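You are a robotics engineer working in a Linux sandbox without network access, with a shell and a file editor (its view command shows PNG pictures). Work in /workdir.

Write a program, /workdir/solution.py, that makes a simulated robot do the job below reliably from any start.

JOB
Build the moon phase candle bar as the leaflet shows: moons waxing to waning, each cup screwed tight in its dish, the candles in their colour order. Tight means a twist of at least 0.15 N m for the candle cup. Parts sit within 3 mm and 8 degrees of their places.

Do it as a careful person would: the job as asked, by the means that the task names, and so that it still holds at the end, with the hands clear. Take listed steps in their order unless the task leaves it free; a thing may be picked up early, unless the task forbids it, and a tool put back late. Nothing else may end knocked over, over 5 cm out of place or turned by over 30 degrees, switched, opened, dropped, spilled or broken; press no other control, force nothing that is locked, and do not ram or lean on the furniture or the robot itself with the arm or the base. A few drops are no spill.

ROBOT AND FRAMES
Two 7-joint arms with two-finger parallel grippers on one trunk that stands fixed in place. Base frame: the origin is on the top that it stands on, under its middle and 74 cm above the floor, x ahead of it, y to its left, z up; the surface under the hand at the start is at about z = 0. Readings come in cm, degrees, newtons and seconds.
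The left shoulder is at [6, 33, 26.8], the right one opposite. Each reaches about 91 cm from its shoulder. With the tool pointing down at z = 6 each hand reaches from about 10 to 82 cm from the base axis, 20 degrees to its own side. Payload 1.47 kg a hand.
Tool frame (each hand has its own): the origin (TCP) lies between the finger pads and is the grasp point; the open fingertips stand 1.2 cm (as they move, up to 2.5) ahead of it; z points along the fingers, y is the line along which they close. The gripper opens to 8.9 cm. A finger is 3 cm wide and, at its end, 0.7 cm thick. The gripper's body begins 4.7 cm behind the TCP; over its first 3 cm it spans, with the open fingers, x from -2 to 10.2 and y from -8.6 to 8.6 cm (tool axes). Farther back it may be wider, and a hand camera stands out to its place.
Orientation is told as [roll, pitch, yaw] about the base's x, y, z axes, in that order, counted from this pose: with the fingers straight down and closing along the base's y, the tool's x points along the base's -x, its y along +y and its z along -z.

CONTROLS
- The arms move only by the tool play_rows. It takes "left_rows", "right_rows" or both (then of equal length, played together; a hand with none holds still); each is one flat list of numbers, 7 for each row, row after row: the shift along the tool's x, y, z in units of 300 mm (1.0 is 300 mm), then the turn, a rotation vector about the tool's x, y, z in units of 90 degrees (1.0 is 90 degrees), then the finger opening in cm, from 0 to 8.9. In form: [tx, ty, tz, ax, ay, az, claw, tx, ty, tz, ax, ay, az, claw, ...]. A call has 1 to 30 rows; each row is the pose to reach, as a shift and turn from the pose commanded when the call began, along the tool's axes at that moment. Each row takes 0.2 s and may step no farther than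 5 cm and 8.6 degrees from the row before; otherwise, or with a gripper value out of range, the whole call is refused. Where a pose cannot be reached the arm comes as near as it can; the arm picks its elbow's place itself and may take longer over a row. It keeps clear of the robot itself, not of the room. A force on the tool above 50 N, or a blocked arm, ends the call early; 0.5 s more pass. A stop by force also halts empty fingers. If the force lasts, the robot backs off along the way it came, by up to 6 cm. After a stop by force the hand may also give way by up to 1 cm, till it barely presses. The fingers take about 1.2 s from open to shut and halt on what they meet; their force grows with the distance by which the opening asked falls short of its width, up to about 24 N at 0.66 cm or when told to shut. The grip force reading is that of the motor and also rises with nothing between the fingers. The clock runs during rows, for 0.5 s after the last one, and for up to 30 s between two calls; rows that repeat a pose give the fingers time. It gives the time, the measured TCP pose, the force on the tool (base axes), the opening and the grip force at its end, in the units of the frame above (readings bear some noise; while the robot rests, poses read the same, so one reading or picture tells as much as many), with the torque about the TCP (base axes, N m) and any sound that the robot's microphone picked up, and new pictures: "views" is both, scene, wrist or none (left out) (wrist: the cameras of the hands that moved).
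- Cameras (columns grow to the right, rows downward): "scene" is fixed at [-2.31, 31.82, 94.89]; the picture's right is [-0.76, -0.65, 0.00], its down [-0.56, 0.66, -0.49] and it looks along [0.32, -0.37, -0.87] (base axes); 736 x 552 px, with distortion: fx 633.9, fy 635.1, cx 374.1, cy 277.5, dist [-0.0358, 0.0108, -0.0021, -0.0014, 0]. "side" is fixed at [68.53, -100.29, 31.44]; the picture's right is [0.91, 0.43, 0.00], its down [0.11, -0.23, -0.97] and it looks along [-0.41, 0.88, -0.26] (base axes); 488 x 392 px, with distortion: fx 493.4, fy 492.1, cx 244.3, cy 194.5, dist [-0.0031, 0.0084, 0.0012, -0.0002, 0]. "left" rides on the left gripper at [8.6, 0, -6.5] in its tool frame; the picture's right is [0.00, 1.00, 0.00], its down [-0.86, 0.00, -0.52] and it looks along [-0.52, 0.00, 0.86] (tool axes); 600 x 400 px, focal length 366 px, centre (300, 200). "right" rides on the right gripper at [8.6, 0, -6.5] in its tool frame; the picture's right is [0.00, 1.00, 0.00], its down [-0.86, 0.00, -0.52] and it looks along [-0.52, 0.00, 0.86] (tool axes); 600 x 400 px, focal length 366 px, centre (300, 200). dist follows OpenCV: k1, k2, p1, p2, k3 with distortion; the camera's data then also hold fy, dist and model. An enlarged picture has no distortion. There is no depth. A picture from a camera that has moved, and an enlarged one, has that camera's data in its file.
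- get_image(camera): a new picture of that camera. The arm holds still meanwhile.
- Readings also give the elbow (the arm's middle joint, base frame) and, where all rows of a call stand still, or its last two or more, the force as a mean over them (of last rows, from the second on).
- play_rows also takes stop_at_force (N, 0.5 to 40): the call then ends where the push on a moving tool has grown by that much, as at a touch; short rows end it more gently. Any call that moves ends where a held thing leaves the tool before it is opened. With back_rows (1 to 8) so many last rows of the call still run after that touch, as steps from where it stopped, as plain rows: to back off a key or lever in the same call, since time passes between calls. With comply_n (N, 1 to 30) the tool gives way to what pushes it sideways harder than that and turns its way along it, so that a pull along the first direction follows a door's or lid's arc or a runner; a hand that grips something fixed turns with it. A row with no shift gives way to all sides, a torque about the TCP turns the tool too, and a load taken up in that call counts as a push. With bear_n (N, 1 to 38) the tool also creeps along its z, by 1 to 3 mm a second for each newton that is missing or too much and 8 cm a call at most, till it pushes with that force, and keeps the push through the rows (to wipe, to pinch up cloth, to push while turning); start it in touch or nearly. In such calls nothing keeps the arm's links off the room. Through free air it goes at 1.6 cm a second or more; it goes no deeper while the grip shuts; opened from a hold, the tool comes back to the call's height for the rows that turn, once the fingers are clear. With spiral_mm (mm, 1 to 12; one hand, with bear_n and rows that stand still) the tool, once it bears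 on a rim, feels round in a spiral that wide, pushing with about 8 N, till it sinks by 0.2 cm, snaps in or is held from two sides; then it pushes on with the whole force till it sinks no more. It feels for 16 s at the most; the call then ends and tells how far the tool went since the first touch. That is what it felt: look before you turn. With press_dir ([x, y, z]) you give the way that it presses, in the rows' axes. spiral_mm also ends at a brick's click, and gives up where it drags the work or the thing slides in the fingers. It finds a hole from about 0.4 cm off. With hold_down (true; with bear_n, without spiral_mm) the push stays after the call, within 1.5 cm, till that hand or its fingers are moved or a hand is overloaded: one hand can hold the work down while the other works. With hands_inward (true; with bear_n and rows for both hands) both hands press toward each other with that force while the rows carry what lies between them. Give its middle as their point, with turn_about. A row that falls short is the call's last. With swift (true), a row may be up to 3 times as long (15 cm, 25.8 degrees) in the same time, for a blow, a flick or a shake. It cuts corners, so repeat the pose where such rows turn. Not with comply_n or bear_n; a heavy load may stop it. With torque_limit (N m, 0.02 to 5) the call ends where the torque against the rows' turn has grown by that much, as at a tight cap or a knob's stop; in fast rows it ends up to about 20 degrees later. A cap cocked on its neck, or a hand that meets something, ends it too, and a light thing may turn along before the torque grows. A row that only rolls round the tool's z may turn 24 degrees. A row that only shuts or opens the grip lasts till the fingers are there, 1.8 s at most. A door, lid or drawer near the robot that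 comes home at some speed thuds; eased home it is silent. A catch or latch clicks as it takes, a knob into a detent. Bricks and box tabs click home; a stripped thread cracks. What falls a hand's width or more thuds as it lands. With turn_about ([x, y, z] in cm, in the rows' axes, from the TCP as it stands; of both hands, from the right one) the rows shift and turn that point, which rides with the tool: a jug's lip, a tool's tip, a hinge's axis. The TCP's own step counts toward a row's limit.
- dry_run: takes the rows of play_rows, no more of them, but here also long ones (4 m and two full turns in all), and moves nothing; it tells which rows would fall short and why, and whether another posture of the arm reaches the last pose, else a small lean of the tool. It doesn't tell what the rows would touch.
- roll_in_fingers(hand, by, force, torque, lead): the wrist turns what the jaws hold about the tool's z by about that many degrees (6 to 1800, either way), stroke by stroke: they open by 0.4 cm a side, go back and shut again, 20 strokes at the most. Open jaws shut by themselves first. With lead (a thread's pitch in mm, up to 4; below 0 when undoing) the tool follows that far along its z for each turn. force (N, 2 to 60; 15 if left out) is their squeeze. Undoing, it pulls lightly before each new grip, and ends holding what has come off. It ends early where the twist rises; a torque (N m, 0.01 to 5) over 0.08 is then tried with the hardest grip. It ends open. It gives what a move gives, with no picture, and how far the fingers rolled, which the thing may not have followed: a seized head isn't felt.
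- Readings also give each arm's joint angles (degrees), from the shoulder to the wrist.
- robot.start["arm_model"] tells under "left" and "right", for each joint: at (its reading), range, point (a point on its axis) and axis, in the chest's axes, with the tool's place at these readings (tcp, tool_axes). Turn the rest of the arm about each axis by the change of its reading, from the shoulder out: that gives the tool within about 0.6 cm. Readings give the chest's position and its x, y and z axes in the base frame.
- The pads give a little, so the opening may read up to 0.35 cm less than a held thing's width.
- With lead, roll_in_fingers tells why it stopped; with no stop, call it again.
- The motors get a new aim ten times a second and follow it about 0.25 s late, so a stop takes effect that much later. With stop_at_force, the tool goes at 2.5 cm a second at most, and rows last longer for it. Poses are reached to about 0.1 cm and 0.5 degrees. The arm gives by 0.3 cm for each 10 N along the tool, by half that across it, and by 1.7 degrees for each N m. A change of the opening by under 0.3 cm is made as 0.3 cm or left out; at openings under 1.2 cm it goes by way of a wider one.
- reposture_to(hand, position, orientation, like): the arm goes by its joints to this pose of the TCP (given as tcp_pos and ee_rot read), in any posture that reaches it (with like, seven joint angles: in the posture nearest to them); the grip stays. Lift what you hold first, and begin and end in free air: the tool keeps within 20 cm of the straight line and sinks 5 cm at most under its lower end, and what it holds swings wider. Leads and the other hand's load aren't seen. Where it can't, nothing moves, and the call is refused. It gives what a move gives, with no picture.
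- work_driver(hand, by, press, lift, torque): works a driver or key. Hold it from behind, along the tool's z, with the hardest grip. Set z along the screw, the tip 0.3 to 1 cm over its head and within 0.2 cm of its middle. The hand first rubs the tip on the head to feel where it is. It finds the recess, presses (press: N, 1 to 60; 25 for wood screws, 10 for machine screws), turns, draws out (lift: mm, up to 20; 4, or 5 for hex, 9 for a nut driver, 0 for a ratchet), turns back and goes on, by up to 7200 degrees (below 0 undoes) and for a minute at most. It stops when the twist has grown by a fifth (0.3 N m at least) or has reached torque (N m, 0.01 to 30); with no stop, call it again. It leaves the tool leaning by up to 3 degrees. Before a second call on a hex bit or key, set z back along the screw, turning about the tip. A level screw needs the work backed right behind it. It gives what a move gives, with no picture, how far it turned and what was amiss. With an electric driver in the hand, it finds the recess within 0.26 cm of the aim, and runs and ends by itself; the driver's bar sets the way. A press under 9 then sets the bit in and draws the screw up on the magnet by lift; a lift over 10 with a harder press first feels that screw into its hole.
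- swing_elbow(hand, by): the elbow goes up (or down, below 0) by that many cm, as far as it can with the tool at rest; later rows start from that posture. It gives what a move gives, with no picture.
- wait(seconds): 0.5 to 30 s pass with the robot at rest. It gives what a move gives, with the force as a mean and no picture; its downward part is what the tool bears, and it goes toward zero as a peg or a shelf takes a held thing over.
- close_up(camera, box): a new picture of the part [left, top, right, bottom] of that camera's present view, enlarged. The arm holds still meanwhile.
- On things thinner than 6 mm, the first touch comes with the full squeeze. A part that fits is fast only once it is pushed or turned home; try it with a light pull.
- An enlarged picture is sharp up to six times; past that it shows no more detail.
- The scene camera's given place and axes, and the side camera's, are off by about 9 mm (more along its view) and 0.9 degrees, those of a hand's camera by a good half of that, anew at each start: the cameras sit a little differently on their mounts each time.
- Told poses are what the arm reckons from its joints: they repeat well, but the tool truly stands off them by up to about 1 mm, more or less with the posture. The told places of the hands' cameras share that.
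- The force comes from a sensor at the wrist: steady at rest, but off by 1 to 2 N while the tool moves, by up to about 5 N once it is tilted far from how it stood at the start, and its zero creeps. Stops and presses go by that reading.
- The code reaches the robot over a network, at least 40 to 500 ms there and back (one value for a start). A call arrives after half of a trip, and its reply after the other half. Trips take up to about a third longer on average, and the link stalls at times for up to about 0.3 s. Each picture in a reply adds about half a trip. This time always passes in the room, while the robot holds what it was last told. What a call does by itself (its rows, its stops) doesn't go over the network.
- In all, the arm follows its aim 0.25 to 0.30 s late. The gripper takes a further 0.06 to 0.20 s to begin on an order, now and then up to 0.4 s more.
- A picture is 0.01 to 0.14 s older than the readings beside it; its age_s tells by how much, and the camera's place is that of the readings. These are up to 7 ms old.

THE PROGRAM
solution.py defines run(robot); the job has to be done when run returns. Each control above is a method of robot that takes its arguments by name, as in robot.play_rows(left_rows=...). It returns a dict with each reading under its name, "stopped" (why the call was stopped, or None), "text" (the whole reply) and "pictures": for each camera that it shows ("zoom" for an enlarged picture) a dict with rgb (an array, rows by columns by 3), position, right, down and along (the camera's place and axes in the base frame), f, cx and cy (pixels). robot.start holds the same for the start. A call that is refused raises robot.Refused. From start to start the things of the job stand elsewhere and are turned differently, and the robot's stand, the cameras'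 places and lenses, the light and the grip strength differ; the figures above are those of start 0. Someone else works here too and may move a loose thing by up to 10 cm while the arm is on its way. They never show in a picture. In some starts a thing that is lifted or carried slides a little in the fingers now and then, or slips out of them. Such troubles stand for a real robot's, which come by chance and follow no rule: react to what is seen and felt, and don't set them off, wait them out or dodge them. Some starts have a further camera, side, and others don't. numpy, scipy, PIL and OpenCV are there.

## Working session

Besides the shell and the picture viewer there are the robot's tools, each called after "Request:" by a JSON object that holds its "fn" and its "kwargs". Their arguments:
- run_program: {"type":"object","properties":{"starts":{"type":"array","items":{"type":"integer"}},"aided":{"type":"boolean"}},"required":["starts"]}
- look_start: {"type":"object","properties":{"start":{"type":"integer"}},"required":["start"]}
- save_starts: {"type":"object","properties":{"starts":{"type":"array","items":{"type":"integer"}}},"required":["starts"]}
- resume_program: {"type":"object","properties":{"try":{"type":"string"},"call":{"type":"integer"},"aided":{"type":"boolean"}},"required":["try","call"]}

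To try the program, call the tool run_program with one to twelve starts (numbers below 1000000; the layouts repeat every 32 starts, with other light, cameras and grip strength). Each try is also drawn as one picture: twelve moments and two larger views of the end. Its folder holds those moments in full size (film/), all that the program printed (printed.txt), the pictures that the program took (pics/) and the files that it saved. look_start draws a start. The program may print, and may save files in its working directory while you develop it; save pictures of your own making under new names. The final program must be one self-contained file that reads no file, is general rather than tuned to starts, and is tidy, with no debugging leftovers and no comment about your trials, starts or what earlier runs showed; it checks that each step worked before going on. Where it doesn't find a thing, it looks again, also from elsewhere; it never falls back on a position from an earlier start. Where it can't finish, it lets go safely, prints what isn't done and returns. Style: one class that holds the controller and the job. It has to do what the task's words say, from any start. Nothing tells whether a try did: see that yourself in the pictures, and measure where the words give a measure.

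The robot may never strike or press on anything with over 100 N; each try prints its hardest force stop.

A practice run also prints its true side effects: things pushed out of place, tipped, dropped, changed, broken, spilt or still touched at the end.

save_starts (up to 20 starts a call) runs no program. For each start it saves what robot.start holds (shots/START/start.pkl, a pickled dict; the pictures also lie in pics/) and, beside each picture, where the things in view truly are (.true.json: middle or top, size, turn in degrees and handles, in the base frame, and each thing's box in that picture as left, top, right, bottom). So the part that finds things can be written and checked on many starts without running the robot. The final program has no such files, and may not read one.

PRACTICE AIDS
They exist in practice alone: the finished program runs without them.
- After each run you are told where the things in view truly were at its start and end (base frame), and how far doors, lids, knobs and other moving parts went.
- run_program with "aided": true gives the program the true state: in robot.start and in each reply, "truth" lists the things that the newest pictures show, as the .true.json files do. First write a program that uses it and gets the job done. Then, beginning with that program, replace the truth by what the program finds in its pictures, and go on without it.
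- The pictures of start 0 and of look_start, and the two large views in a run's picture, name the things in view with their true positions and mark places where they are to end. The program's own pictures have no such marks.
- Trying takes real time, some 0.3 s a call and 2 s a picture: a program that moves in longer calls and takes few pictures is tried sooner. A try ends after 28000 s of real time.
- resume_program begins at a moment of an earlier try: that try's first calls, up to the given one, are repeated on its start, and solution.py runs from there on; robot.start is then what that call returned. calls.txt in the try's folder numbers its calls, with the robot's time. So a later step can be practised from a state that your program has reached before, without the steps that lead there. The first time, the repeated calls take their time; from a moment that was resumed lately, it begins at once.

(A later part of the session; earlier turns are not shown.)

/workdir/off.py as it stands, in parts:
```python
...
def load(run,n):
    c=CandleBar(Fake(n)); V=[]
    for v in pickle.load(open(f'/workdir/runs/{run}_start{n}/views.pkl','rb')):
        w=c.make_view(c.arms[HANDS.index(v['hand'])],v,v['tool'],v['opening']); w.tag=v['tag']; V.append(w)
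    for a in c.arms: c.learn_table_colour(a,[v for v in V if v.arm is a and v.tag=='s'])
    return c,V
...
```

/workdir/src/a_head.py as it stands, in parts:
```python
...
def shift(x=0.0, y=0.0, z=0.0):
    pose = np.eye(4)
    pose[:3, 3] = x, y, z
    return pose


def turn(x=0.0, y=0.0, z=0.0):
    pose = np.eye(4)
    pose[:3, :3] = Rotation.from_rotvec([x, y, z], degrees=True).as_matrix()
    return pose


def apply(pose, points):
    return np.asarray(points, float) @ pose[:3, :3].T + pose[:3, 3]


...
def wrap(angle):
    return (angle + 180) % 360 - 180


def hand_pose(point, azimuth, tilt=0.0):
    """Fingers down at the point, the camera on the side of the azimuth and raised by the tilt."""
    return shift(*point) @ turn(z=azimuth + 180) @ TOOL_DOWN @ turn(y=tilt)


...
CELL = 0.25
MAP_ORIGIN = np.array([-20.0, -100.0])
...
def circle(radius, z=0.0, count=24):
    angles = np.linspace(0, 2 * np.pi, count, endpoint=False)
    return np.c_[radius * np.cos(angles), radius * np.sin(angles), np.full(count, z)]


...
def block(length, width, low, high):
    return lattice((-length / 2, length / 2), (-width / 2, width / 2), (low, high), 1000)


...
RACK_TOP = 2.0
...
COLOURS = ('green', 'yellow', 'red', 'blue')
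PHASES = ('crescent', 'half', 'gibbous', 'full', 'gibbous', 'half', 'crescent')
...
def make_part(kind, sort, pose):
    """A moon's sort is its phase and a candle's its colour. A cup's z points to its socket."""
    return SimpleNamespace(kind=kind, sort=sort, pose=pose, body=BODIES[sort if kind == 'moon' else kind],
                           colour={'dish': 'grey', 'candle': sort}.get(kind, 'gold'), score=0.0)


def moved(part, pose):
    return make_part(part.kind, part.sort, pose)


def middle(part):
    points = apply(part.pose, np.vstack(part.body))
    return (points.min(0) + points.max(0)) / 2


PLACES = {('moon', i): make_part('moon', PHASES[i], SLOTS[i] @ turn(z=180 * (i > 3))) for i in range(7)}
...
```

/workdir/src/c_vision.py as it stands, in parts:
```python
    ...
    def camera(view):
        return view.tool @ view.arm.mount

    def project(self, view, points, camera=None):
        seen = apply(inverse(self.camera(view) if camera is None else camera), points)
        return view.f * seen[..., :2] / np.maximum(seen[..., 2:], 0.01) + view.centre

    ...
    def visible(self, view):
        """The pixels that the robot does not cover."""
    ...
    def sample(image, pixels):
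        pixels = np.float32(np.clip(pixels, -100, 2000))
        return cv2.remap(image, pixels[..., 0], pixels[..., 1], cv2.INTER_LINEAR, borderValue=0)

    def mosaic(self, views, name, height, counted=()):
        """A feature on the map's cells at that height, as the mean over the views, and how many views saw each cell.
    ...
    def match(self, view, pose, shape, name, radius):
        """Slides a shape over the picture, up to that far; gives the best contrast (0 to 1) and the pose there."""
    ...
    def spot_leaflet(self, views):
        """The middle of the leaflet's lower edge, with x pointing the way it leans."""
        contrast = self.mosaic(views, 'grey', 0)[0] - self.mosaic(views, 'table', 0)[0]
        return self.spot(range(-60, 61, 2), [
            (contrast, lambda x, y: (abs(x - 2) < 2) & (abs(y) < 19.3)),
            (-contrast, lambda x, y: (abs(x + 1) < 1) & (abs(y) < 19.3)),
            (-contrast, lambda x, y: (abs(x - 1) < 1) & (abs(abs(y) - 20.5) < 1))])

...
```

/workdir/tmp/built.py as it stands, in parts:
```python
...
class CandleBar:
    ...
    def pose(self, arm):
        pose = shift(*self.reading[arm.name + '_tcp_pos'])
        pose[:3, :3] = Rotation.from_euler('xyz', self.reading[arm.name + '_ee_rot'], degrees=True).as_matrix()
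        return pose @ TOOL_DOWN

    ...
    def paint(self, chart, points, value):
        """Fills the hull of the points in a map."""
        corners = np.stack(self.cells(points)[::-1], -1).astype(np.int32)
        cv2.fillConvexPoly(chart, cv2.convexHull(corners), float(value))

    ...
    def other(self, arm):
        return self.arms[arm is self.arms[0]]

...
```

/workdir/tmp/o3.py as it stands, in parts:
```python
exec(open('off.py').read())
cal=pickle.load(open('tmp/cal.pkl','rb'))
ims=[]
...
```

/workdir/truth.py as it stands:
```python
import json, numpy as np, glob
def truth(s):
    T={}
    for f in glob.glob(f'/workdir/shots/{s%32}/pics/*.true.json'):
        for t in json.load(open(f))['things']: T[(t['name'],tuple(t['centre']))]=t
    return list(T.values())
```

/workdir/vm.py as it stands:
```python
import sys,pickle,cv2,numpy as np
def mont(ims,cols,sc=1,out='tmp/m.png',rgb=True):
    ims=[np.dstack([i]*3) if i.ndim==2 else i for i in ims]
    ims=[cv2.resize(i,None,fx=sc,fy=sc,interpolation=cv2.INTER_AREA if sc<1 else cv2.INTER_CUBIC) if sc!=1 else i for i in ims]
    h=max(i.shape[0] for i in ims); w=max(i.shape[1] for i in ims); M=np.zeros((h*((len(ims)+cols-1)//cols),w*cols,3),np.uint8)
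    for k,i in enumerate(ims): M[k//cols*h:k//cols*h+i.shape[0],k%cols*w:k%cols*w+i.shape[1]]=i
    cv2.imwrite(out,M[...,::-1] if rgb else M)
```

View /workdir/tmp/m.png

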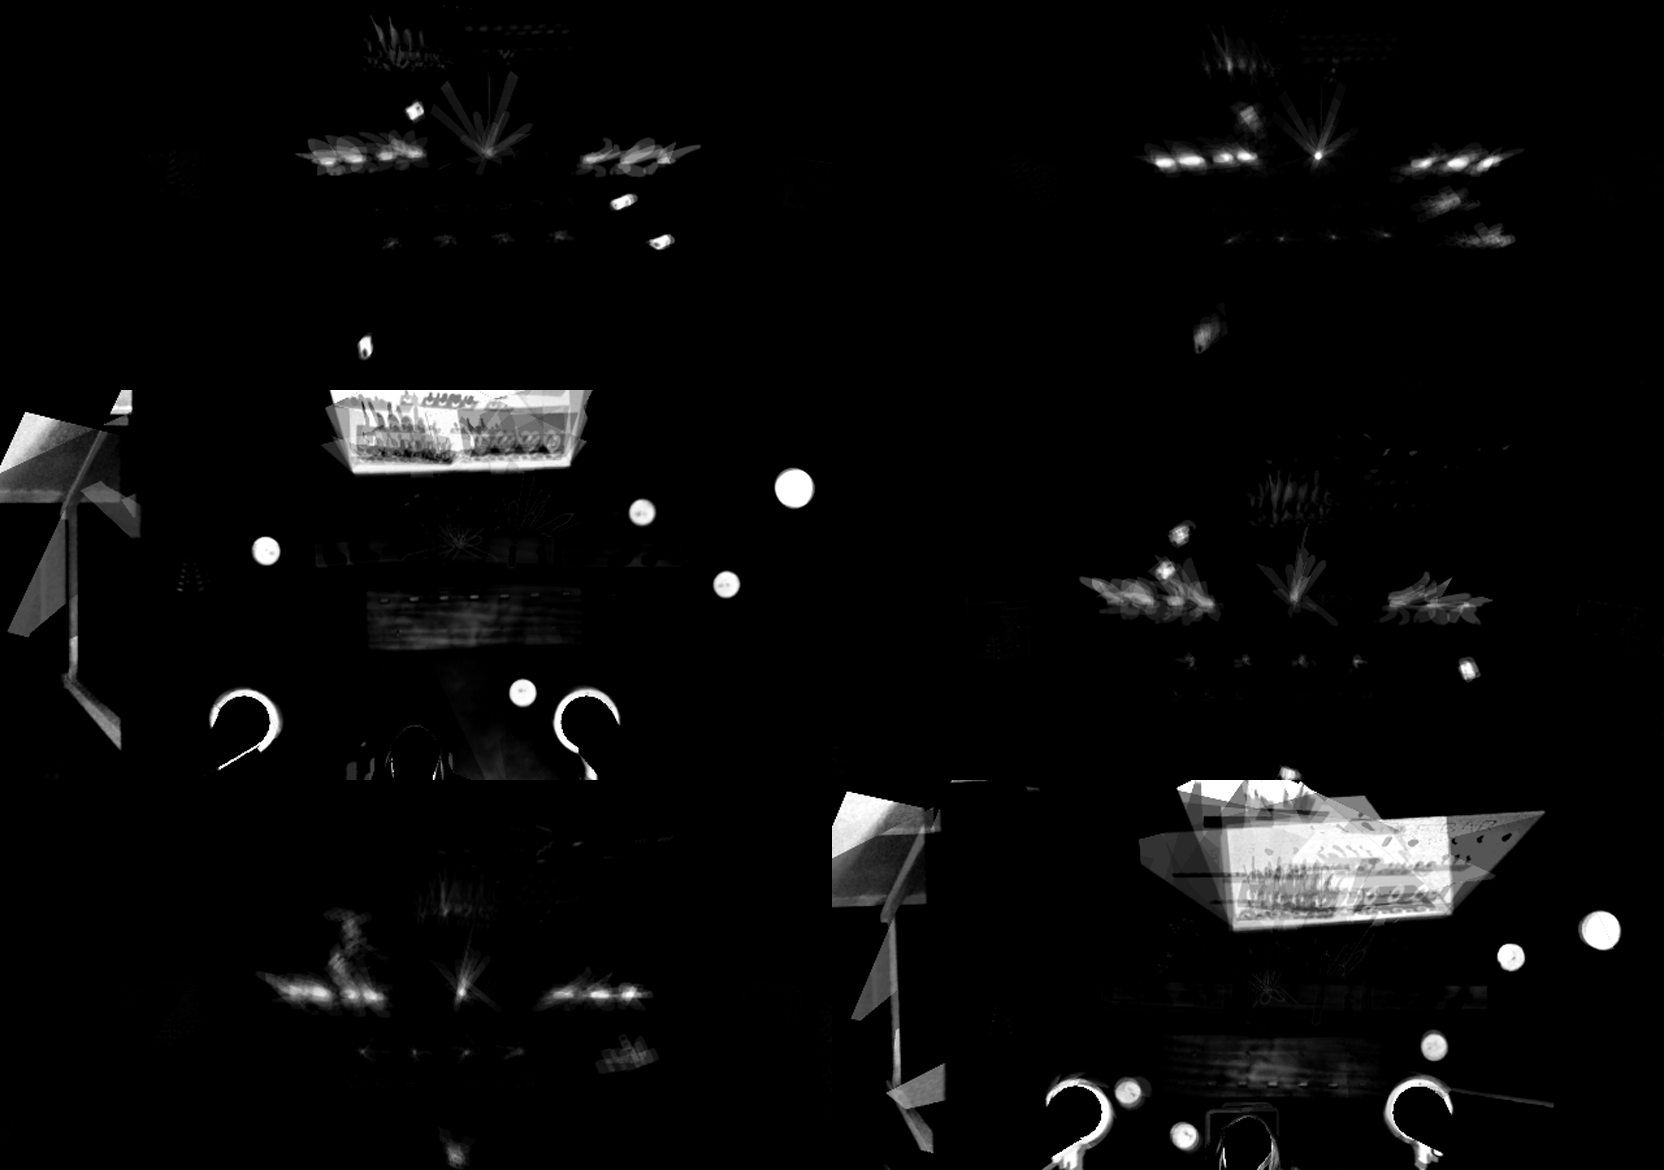

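```bash
cd /workdir; python - <<'E'
s=open('src/c_vision.py').read()
s=s.replace("abs(y) < 19.3","abs(y) < 21").replace("abs(abs(y) - 20.5) < 1","abs(abs(y) - 22) < 1")
open('src/c_vision.py','w').write(s)
E
cat > src/d_stock.py <<'E'

    # ------------------------------------------------------------------ finding the parts

    def peaks(self, views, name, heights, radius, least):
        """Places on the table where a feature stands out in a round patch at these heights."""
        charts = [self.mosaic(views, name, height) for height in heights]
        chart = np.mean([mean * np.minimum(count, 1) for mean, count in charts], 0)
        distance = CELL * np.hypot(*np.indices((41, 41)) - 20)
        patch, ring = distance <= radius, abs(distance - radius - 1.2) < 0.6
        response = cv2.filter2D(chart, -1, np.float32(patch / patch.sum() - ring / ring.sum()))
        for piece in self.uprights + [apply(self.leaflet, block(30, 42, 0, 0) + [15, 0, 0])]:
            self.paint(response, piece, 0)
        highest = cv2.dilate(response, np.uint8(distance <= 2))
        return [shift(*MAP_ORIGIN + CELL * cell) for cell in np.argwhere((response > least) & (response >= highest))]

    def best_views(self, views, point, count):
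        """The nearest views that show the surroundings of a point."""
        def rank(view):
            around = self.project(view, point + circle(2.0)[None])
            return np.linalg.norm(self.camera(view)[:3, 3] - point) / (self.sample(self.visible(view), around).mean() ** 3 + 1e-6)

        return [view for view in sorted(views, key=rank)[:count] if rank(view) < 130]

    def rate(self, views, part, radius):
        """The part moved to where the views show it best, with the mean contrast as its score."""
        scores, poses = zip(*[self.match(view, part.pose, part.body, part.colour, radius) for view in views])
        found = moved(part, np.average(poses, 0, np.maximum(scores, 0.01) ** 2))
        found.score = np.mean(scores)
        return found

    def recognise(self, views, guesses, radius, yaws=()):
        """The guess that the views bear out best, after turning the better ones by the yaws, one after another."""
        rated = sorted((self.rate(views, guess, radius) for guess in guesses), key=lambda part: -part.score)
        for yaw in yaws:
            rated = [max([self.rate(views, moved(part, yawed(part.pose, angle)), 0.4) for angle in (0, -yaw, yaw)],
                         key=lambda part: part.score) for part in rated[:3]]
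        return max(rated, key=lambda part: part.score)

    def sightings(self, views):
        """Guesses at what stands where, as a list of rivals for each place."""
        for spot in self.peaks(views, 'grey', [1.1], 2.5, 0.3):
            yield [make_part('dish', None, spot)], ()
        for spot in self.peaks(views, 'gold', [1.2], 1.2, 0.25):
            lying = [spot @ shift(z=1.2) @ turn(z=yaw) @ turn(y=90) for yaw in range(0, 180, 30)]
            yield [make_part('cup', None, pose) for pose in lying + [spot @ shift(z=1.55)]], (10, 4)
        for spot in self.peaks(views, 'gold', [2.5, 4, 5.5], 0.9, 0.12):
            yield [make_part('moon', phase, spot @ shift(z=RACK_TOP) @ turn(z=yaw) @ shift(x=-lean))
                   for phase, lean in zip(PHASES, (1.0, 0.8, 0.4, 0)) for yaw in range(0, 360, 30)], (10, 4)
        for colour in COLOURS:
            for spot in self.peaks(views, colour, [3, 6, 9], 0.6, 0.25):
                yield [make_part('candle', colour, spot @ shift(z=0.6))], ()

    def take_stock(self, views):
        """Finds the loose parts; where two claim the same place, the clearer one wins."""
        found = []
        for guesses, yaws in self.sightings(views):
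            near = self.best_views(views, middle(guesses[0]), 5)
            if near:
                found.append(self.recognise(near, guesses, 1.0, yaws))
        self.parts = []
        for part in sorted(found, key=lambda part: -part.score):
            taken = [middle(other)[:2] for other in self.parts + list(self.done.values())]
            wanted = sum((place.kind, place.sort) == (part.kind, part.sort) or part.kind == place.kind == 'moon'
                         for key, place in PLACES.items() if key not in self.done)
            wanted -= sum((other.kind, other.colour) == (part.kind, part.colour) for other in self.parts)
            if part.score > 0.2 and wanted > 0 and all(np.linalg.norm(middle(part)[:2] - point) > 2 for point in taken):
                self.parts.append(part)
        return found
E
python - <<'E'
s=open('/workdir/src/a_head.py').read()
s=s.replace('''def hand_pose(''','''def yawed(pose, angle):
    """The pose turned about the upright through its origin."""
    return shift(*pose[:3, 3]) @ turn(z=angle) @ shift(*-pose[:3, 3]) @ pose


def hand_pose(''')
open('/workdir/src/a_head.py','w').write(s)
E
cat > tmp/a.py <<'E'
exec(open('/workdir/off.py').read())
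cal=pickle.load(open('tmp/cal.pkl','rb'))
def report(c,n,found):
    T=truth(n); out=[]
    for p in sorted(found,key=lambda p:(p.kind,-p.score)):
        inn=any(p is q for q in c.parts)
        ctr=apply(p.pose,[0.55*(p.kind=='moon' and p.sort!='full'),0,0])
        ts=[t for t in T if p.kind in t['name'] and 'bar' not in t['name']]
        s=''
        if ts:
            t=min(ts,key=lambda t:np.hypot(*(ctr[:2]-t['centre'][:2]))); e=np.hypot(*(ctr[:2]-t['centre'][:2]))
            s='e%.1f'%e
            if p.kind=='moon': s+=' y%.0f %s'%(wrap(yaw(p.pose)-t['yaw']),'' if p.sort in t['name'] else 'WRONG')
        out.append('%s%s %s %.2f (%.0f,%.0f) %s'%('' if inn else '-',p.kind,p.sort or '',p.score,*ctr[:2],s))
    print(n,'; '.join(out))
if __name__=='__main__':
  for n in (0,1,2,3,4,11,13,16):
    c,V=load('015',n)
    for a in c.arms:
        if (n,a.name) in cal: a.mount,c.bar=cal[n,a.name]
    t=time.time()
    sc,c.leaflet=c.spot_leaflet(V)
    found=c.take_stock(V); print('%.1fs'%(time.time()-t),sc,yaw(c.leaflet))
    report(c,n,found)
E
python tmp/a.py
```

```text
12.6s 0.7402178645133972 0.0
0 candle blue 0.73 (40,-8) e0.2; candle red 0.73 (40,-24) e0.8; candle green 0.72 (40,-19) e0.7; candle yellow 0.71 (40,-14) e0.4; -candle blue 0.50 (34,-72) e48.2; -candle yellow 0.27 (39,15) e23.9; -candle yellow 0.26 (39,0) e8.6; -candle yellow 0.25 (39,-46) e21.8; -candle yellow 0.25 (39,10) e18.4; -candle yellow 0.23 (38,-40) e16.0; -candle yellow 0.21 (39,-34) e10.0; -candle yellow 0.21 (39,3) e11.6; cup  0.68 (31,-40) ; cup  0.65 (48,-0) ; cup  0.56 (23,-47) ; cup  0.54 (3,10) ; -cup  0.44 (41,1) ; -cup  0.39 (40,6) ; -cup  0.35 (40,12) ; -cup  0.34 (39,17) ; -cup  0.33 (40,-35) ; -cup  0.28 (40,-42) ; -cup  0.28 (40,-50) ; dish  0.83 (39,29) e0.1; dish  0.80 (11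,-21) e0.5; dish  0.71 (32,-60) e0.2; dish  0.67 (46,-44) e0.1; -dish  0.51 (68,57) e40.5; -dish  0.43 (5,28) e33.8; -dish  0.40 (-18,23) e53.3; -dish  0.32 (50,-73) e21.7; -dish  0.23 (40,90) e61.6; -dish  0.22 (72,15) e35.8; -dish  0.22 (47,90) e61.8; -dish  0.09 (63,73) e50.1; -dish  0.06 (58,77) e51.7; -dish  0.05 (80,-36) e34.5; -dish  0.05 (87,-40) e40.6; -dish  0.05 (86,-39) e39.5; moon half 0.79 (40,0) e0.0 y1 ; moon full 0.78 (39,11) e0.1 y179 ; moon crescent 0.76 (39,5) e0.1 y-5 ; moon gibbous 0.73 (39,-41) e0.0 y0 ; moon gibbous 0.71 (39,16) e0.1 y-1 ; moon crescent 0.70 (38,-34) e0.0 y4 ; moon crescent 0.67 (38,-47) e0.1 y4 WRONG; -moon half 0.56 (40,-14) e13.8 y79 ; -moon half 0.38 (24,-48) e14.5 y-164 ; -moon crescent 0.30 (5,8) e33.8 y91 WRONG; -moon gibbous 0.30 (46,-1) e6.6 y161 WRONG; -moon half 0.27 (30,-37) e8.9 y166 WRONG; -moon full 0.16 (24,-45) e15.0 y26 WRONG
12.8s 0.7348084449768066 0.0
1 candle blue 0.77 (42,23) e0.6; candle green 0.74 (45,13) e0.7; candle yellow 0.70 (43,18) e0.0; candle red 0.66 (46,7) e0.6; -candle blue 0.32 (35,-41) e49.3; -candle yellow 0.31 (40,-11) e19.5; -candle yellow 0.29 (39,-17) e24.9; -candle yellow 0.28 (40,-5) e13.7; -candle yellow 0.26 (40,33) e10.9; -candle blue 0.25 (37,-43) e50.6; -candle yellow 0.22 (39,37) e14.7; -candle yellow 0.20 (39,49) e26.8; cup  0.62 (9,17) ; cup  0.61 (20,41) ; cup  0.60 (47,46) ; cup  0.55 (9,-18) ; -cup  0.45 (39,45) ; -cup  0.43 (42,-6) ; -cup  0.41 (40,-13) ; -cup  0.41 (41,34) ; -cup  0.40 (40,-20) ; -cup  0.35 (45,18) ; -cup  0.34 (39,50) ; -cup  0.34 (40,39) ; dish  0.86 (39,-30) e0.1; dish  0.75 (9,5) e0.6; dish  0.68 (29,46) e0.2; dish  0.65 (21,65) e0.5; -dish  0.36 (51,-42) e17.0; -dish  0.32 (50,-44) e17.8; -dish  0.24 (41,-90) e59.9; -dish  0.22 (48,-89) e60.3; -dish  0.06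 (59,-77) e51.0; -dish  0.05 (63,-74) e50.2; moon crescent 0.81 (41,-5) e0.3 y1 ; moon gibbous 0.76 (40,-12) e0.1 y-3 ; moon half 0.75 (39,-18) e0.1 y-3 ; moon half 0.74 (40,33) e0.1 y1 ; moon crescent 0.73 (39,38) e0.1 y-3 ; moon full 0.72 (39,44) e0.1 y-179 ; moon gibbous 0.70 (39,49) e0.1 y-3 ; -moon half 0.57 (43,18) e16.1 y107 ; -moon half 0.38 (46,18) e16.2 y107 ; -moon half 0.32 (11,-16) e28.0 y3 ; -moon half 0.26 (11,17) e32.3 y-149 ; -moon half 0.24 (47,46) e8.8 y107 WRONG; -moon crescent 0.23 (20,40) e18.9 y-13 WRONG
13.5s 0.7083780169487 8.0
2 candle blue 0.64 (42,1) e0.1; candle yellow 0.64 (41,-4) e0.0; candle green 0.63 (40,-9) e0.1; candle red 0.57 (39,-15) e0.0; -candle yellow 0.36 (28,-25) e15.1; -candle blue 0.36 (35,-62) e47.3; -candle yellow 0.32 (28,-20) e12.4; -candle yellow 0.29 (40,13) e12.7; -candle yellow 0.28 (40,10) e9.2; -candle yellow 0.25 (29,-33) e20.7; -candle yellow 0.25 (41,20) e19.2; -candle yellow 0.25 (42,27) e26.0; -candle yellow 0.23 (41,21) e20.2; -candle yellow 0.18 (37,-47) e32.2; -candle yellow 0.08 (41,-26) e12.1; cup  0.68 (29,19) ; cup  0.63 (38,-28) ; cup  0.61 (18,28) ; cup  0.61 (34,-45) ; -cup  0.55 (30,-28) ; -cup  0.40 (30,-35) ; -cup  0.40 (29,-20) ; -cup  0.38 (41,26) ; -cup  0.34 (40,10) ; -cup  0.33 (42,22) ; -cup  0.32 (41,15) ; dish  0.75 (43,38) e0.4; dish  0.73 (30,-8) e0.3; dish  0.73 (20,-36) e0.7; dish  0.72 (24,-50) e0.2; -dish  0.54 (-3,-35) e23.0; -dish  0.40 (-11,47) e55.2; -dish  0.40 (47,93) e55.3; -dish  0.32 (50,-64) e28.6; -dish  0.10 (64,76) e43.0; moon crescent 0.84 (28,-20) e0.0 y1 ; moon gibbous 0.80 (29,-27) e0.1 y1 ; moon gibbous 0.78 (41,25) e0.0 y-5 ; moon full 0.78 (41,20) e0.1 y-179 ; moon half 0.76 (40,10) e0.1 y-5 ; moon half 0.74 (29,-33) e0.1 y1 ; moon crescent 0.73 (40,14) e0.1 y1 ; -moon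 half 0.58 (41,-4) e14.4 y85 ; -moon half 0.41 (35,-46) e14.8 y-167 ; -moon half 0.33 (37,-26) e7.9 y-103 WRONG; -moon half 0.31 (45,-5) e16.1 y71 ; -moon half 0.30 (19,26) e22.1 y-11 WRONG; -moon gibbous 0.27 (29,17) e11.8 y41 WRONG; -moon full 0.24 (35,-47) e15.9 y-37 WRONG; -moon crescent 0.20 (39,-29) e10.8 y-179 WRONG; -moon gibbous 0.17 (43,27) e2.3 y-75 ; -moon crescent 0.10 (19,-18) e9.0 y-169 ; -moon crescent 0.09 (18,-9) e15.0 y-133 
12.4s 0.7299273610115051 0.0
3 candle blue 0.78 (30,-4) e0.8; candle green 0.73 (29,-15) e0.7; candle yellow 0.72 (29,-9) e0.5; candle red 0.68 (29,-20) e0.6; -candle yellow 0.33 (28,8) e12.3; -candle yellow 0.27 (28,12) e15.5; -candle yellow 0.24 (29,-41) e21.6; -candle blue 0.22 (25,-67) e47.8; cup  0.63 (16,-42) ; cup  0.58 (-4,-8) ; cup  0.54 (42,13) ; cup  0.50 (35,16) ; -cup  0.48 (30,9) ; -cup  0.47 (30,21) ; -cup  0.39 (30,14) ; -cup  0.35 (31,-10) ; -cup  0.29 (30,-30) ; -cup  0.23 (32,29) ; dish  0.88 (36,-51) e0.2; dish  0.72 (1,12) e0.4; dish  0.68 (19,-37) e0.8; dish  0.64 (10,23) e0.5; -dish  0.56 (-3,35) e17.7; -dish  0.51 (-2,-35) e20.0; -dish  0.35 (-20,-2) e25.7; -dish  0.31 (40,-68) e18.1; -dish  0.28 (47,92) e77.8; -dish  0.28 (40,91) e74.5; -dish  0.23 (61,-36) e29.0; -dish  0.23 (73,-52) e37.5; -dish  0.23 (74,-23) e47.1; -dish  0.23 (74,23) e64.1; -dish  0.20 (72,54) e69.2; -dish  0.20 (73,-44) e38.2; -dish  0.16 (74,36) e65.3; -dish  0.15 (74,-34) e42.0; -dish  0.14 (65,71) e72.5; -dish  0.04 (57,78) e72.3; -dish  0.02 (65,76) e76.1; -dish  0.02 (78,-26) e48.7; -dish  0.01 (79,28) e69.3; -dish  0.00 (70,7) e62.1; -dish  0.00 (78,-0) e65.7; moon half 0.80 (28,8) e0.2 y0 ; moon full 0.75 (29,19) e0.1 y-180 ; moon crescent 0.74 (29,13) e0.3 y0 ; moon gibbous 0.72 (29,-36) e0.1 y-4 ; moon crescent 0.70 (29,-28)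 e0.4 y4 ; moon half 0.68 (29,-41) e0.1 y-4 ; -moon half 0.58 (30,-9) e17.0 y78 ; moon half 0.53 (29,24) e0.2 y-6 WRONG; -moon crescent 0.42 (-2,-8) e34.4 y-40 WRONG; -moon gibbous 0.25 (41,12) e12.7 y20 WRONG; -moon gibbous 0.22 (34,14) e6.1 y50 WRONG; -moon half 0.17 (30,26) e2.4 y-70 WRONG; -moon crescent 0.16 (17,-43) e11.1 y-174 WRONG
12.8s 0.6974202990531921 -15.999999999999996
4 candle red 0.73 (43,18) e0.6; candle blue 0.72 (42,34) e0.5; candle yellow 0.67 (42,29) e0.0; candle green 0.66 (42,23) e0.1; -candle yellow 0.34 (37,42) e9.1; -candle blue 0.34 (35,-31) e49.9; -candle yellow 0.29 (40,-2) e20.6; -candle green 0.28 (12,-98) e120.4; -candle yellow 0.27 (40,4) e14.1; -candle yellow 0.27 (25,67) e37.1; -candle yellow 0.24 (41,-8) e25.7; -candle blue 0.24 (37,-33) e51.7; -candle yellow 0.23 (37,45) e12.4; -candle yellow 0.20 (37,51) e18.1; cup  0.67 (42,42) ; cup  0.59 (7,10) ; cup  0.55 (25,65) ; cup  0.53 (19,-5) ; -cup  0.45 (41,-4) ; -cup  0.40 (40,3) ; -cup  0.39 (38,47) ; -cup  0.39 (38,54) ; -cup  0.38 (38,43) ; -cup  0.34 (41,-10) ; -cup  0.29 (44,29) ; -cup  0.27 (37,58) ; dish  0.80 (13,17) e0.3; dish  0.73 (14,2) e0.2; dish  0.72 (47,69) e0.6; dish  0.67 (12,59) e0.1; -dish  0.33 (83,42) e44.7; -dish  0.32 (50,-32) e49.8; -dish  0.32 (69,-8) e55.7; -dish  0.31 (51,-34) e51.9; -dish  0.26 (4,-49) e52.3; -dish  0.26 (49,-0) e35.8; -dish  0.20 (51,-85) e94.8; -dish  0.19 (67,-55) e78.2; -dish  0.16 (85,20) e61.8; -dish  0.13 (73,-47) e77.1; -dish  0.07 (63,-67) e85.0; -dish  0.02 (59,-77) e91.0; -dish  0.01 (47,-91) e98.8; -dish  0.01 (74,-50) e79.5; -dish  0.01 (64,-73) e90.2; moon crescent 0.77 (40,4) e0.1 y1 ; moon full 0.74 (37,52) e0.1 y179 ; moon gibbous 0.72 (40,-3) e0.1 y1 ; moon half 0.70 (41,-9) e0.1 y-1 ; moon half 0.70 (37,42) e0.2 y-5 ; moon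 crescent 0.67 (37,46) e0.1 y-1 ; -moon half 0.65 (42,29) e13.9 y123 ; moon gibbous 0.64 (37,57) e0.1 y-5 ; -moon half 0.57 (25,66) e14.4 y103 WRONG; -moon crescent 0.34 (41,40) e4.0 y179 WRONG; -moon half 0.34 (9,10) e31.3 y129 WRONG; -moon half 0.27 (20,-4) e20.4 y125 WRONG; -moon crescent 0.08 (24,39) e13.1 y-171 WRONG; -moon half 0.00 (27,61) e10.3 y-105 WRONG
11.5s 0.7127862572669983 0.0
11 candle red 0.75 (36,-13) e0.6; candle green 0.75 (37,-7) e0.6; candle blue 0.74 (38,2) e0.4; candle yellow 0.67 (37,-3) e0.2; -candle blue 0.32 (35,-61) e48.7; -candle yellow 0.31 (38,13) e10.7; -candle yellow 0.31 (38,17) e14.2; -candle yellow 0.26 (39,-38) e25.9; -candle yellow 0.25 (38,-26) e13.6; -candle yellow 0.25 (38,-32) e19.4; -candle yellow 0.24 (39,30) e27.4; -candle yellow 0.20 (39,23) e20.6; cup  0.65 (16,-40) ; cup  0.65 (45,-34) ; cup  0.63 (36,43) ; cup  0.59 (19,28) ; -cup  0.43 (38,-32) ; -cup  0.36 (39,30) ; -cup  0.35 (40,14) ; -cup  0.32 (40,19) ; -cup  0.30 (41,26) ; -cup  0.30 (39,-26) ; -cup  0.27 (41,-36) ; -cup  0.27 (42,-37) ; -cup  0.25 (40,-29) ; -cup  0.22 (40,-41) ; dish  0.74 (22,-48) e0.2; dish  0.68 (51,28) e0.4; dish  0.68 (22,-33) e0.2; dish  0.66 (20,39) e0.3; -dish  0.58 (-2,35) e22.9; -dish  0.56 (-2,-36) e25.0; -dish  0.32 (50,-63) e31.7; -dish  0.27 (50,-22) e29.7; moon full 0.85 (39,24) e0.1 y-180 ; moon gibbous 0.81 (38,-32) e0.0 y2 ; moon crescent 0.77 (38,-25) e0.1 y0 ; moon gibbous 0.77 (39,29) e0.1 y-6 ; moon crescent 0.74 (38,18) e0.1 y0 ; moon half 0.74 (38,14) e0.2 y-2 ; moon half 0.73 (38,-38) e0.0 y2 ; -moon half 0.59 (38,-3) e16.0 y94 ; -moon crescent 0.29 (36,42) e13.3 y64 WRONG; -moon gibbous 0.27 (17,-42) e21.9 y170 WRONG; -moon half 0.27 (19,26) e19.7 y44 WRONG; -moon half 0.25 (16,-36) e22.3 y-154 WRONG; -moon crescent 0.24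 (45,-33) e7.3 y90 WRONG; -moon half 0.20 (41,-29) e4.2 y-58 WRONG; -moon half 0.18 (34,40) e11.8 y-66 WRONG
11.2s 0.7513833045959473 0.0
13 candle blue 0.63 (38,-22) e0.5; candle yellow 0.62 (38,-27) e0.5; candle red 0.62 (37,-37) e0.4; candle green 0.57 (37,-32) e0.1; -candle blue 0.54 (31,-87) e49.7; -candle yellow 0.35 (34,-56) e18.8; -candle blue 0.31 (28,-88) e51.4; -candle yellow 0.29 (34,-62) e24.6; -candle yellow 0.28 (35,-13) e9.0; -candle yellow 0.28 (35,-3) e19.3; -candle yellow 0.27 (36,3) e24.6; -candle yellow 0.27 (34,-49) e11.8; -candle yellow 0.18 (38,12) e34.0; -candle yellow 0.12 (11,-41) e25.7; cup  0.61 (7,-44) ; cup  0.51 (39,13) ; cup  0.50 (-1,-63) ; cup  0.49 (4,-11) ; -cup  0.39 (33,-62) ; -cup  0.33 (34,3) ; -cup  0.31 (35,-3) ; -cup  0.30 (34,-49) ; -cup  0.30 (36,-8) ; -cup  0.29 (35,-57) ; -cup  0.28 (36,-13) ; -cup  0.25 (40,-24) ; -cup  0.24 (40,-24) ; dish  0.68 (-0,-20) e0.3; dish  0.68 (49,-6) e0.8; dish  0.64 (42,-61) e0.1; dish  0.62 (8,-71) e0.1; -dish  0.32 (46,-87) e25.4; -dish  0.29 (45,-90) e28.4; -dish  0.27 (56,-58) e13.9; -dish  0.26 (-1,45) e64.2; -dish  0.26 (76,-9) e26.6; -dish  0.23 (17,98) e109.5; -dish  0.23 (62,-58) e20.0; -dish  0.22 (-5,98) e117.2; -dish  0.21 (76,26) e42.2; -dish  0.20 (51,83) e90.2; -dish  0.20 (65,57) e65.8; -dish  0.02 (64,74) e82.7; -dish  0.01 (46,91) e98.2; -dish  0.01 (58,78) e85.0; -dish  0.01 (63,69) e77.6; moon gibbous 0.78 (34,-56) e0.0 y0 ; moon crescent 0.74 (34,-49) e0.1 y0 ; moon half 0.73 (34,-62) e0.1 y0 ; moon full 0.71 (35,-3) e0.0 y178 ; moon half 0.69 (35,-14) e0.0 y2 ; moon crescent 0.65 (35,-9) e0.0 y2 ; moon gibbous 0.63 (35,2) e0.0 y-2 ; -moon half 0.55 (38,-27) e13.4 y128 ; -moon half 0.46 (9,-43) e25.8 y170 WRONG; -moon gibbous 0.31 (41,-30) e16.9 y-118 WRONG; -moon half 0.28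 (39,12) e10.8 y-88 WRONG; -moon gibbous 0.26 (39,-25) e12.3 y148 WRONG; -moon crescent 0.24 (6,-10) e29.3 y148 ; -moon crescent 0.08 (21,-37) e17.8 y150 ; -moon crescent 0.07 (21,-47) e13.0 y154 ; -moon crescent 0.00 (2,-61) e31.7 y14 WRONG
12.5s 0.7274667620658875 -18.0
16 candle blue 0.79 (37,25) e0.5; candle yellow 0.73 (37,19) e0.1; candle red 0.72 (39,9) e0.3; candle green 0.72 (38,14) e0.2; -candle blue 0.32 (35,-41) e50.0; -candle yellow 0.28 (40,-13) e21.6; -candle yellow 0.28 (39,35) e11.1; -candle yellow 0.27 (40,-7) e16.0; -candle yellow 0.26 (43,45) e22.2; -candle yellow 0.26 (40,-1) e9.9; -candle blue 0.25 (37,-42) e51.2; -candle yellow 0.24 (41,39) e15.2; -candle yellow 0.24 (45,51) e27.8; cup  0.68 (23,42) ; cup  0.64 (50,-12) ; cup  0.60 (27,52) ; cup  0.58 (34,-24) ; -cup  0.45 (42,-9) ; -cup  0.43 (39,20) ; -cup  0.40 (42,-1) ; -cup  0.39 (43,46) ; -cup  0.36 (42,-15) ; -cup  0.34 (44,50) ; -cup  0.31 (39,36) ; -cup  0.30 (42,40) ; dish  0.72 (22,-15) e0.1; dish  0.72 (4,-11) e0.6; dish  0.70 (40,59) e0.1; dish  0.37 (83,-19) e61.1; -dish  0.32 (51,-41) e39.0; -dish  0.32 (51,-44) e40.4; -dish  0.27 (52,1) e34.1; -dish  0.27 (75,43) e38.3; -dish  0.25 (40,-89) e76.5; -dish  0.24 (68,-5) e47.4; -dish  0.22 (48,-89) e78.3; -dish  0.07 (65,-72) e71.1; -dish  0.06 (58,-77) e71.6; moon crescent 0.80 (41,-1) e0.0 y2 ; moon gibbous 0.80 (40,-8) e0.0 y2 ; moon half 0.76 (40,-14) e0.1 y-2 ; moon half 0.72 (39,35) e0.0 y-6 ; moon full 0.68 (42,45) e0.1 y178 ; moon gibbous 0.66 (44,50) e0.0 y-2 ; moon crescent 0.63 (41,39) e0.1 y-2 ; -moon half 0.54 (38,19) e15.9 y134 ; -moon half 0.45 (34,-23) e11.0 y-42 ; -moon crescent 0.44 (50,-11) e9.5 y38 WRONG; -moon full 0.42 (35,-25) e12.3 y-4 WRONG; -moon half 0.33 (28,52) e16.3 y-178 WRONG; -moon half 0.24 (23,39) e16.7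 y-116 ; -moon half 0.21 (27,48) e15.9 y52 WRONG; -moon half 0.21 (24,42) e16.7 y168 WRONG; -moon crescent 0.08 (22,28) e18.8 y34 WRONG
```

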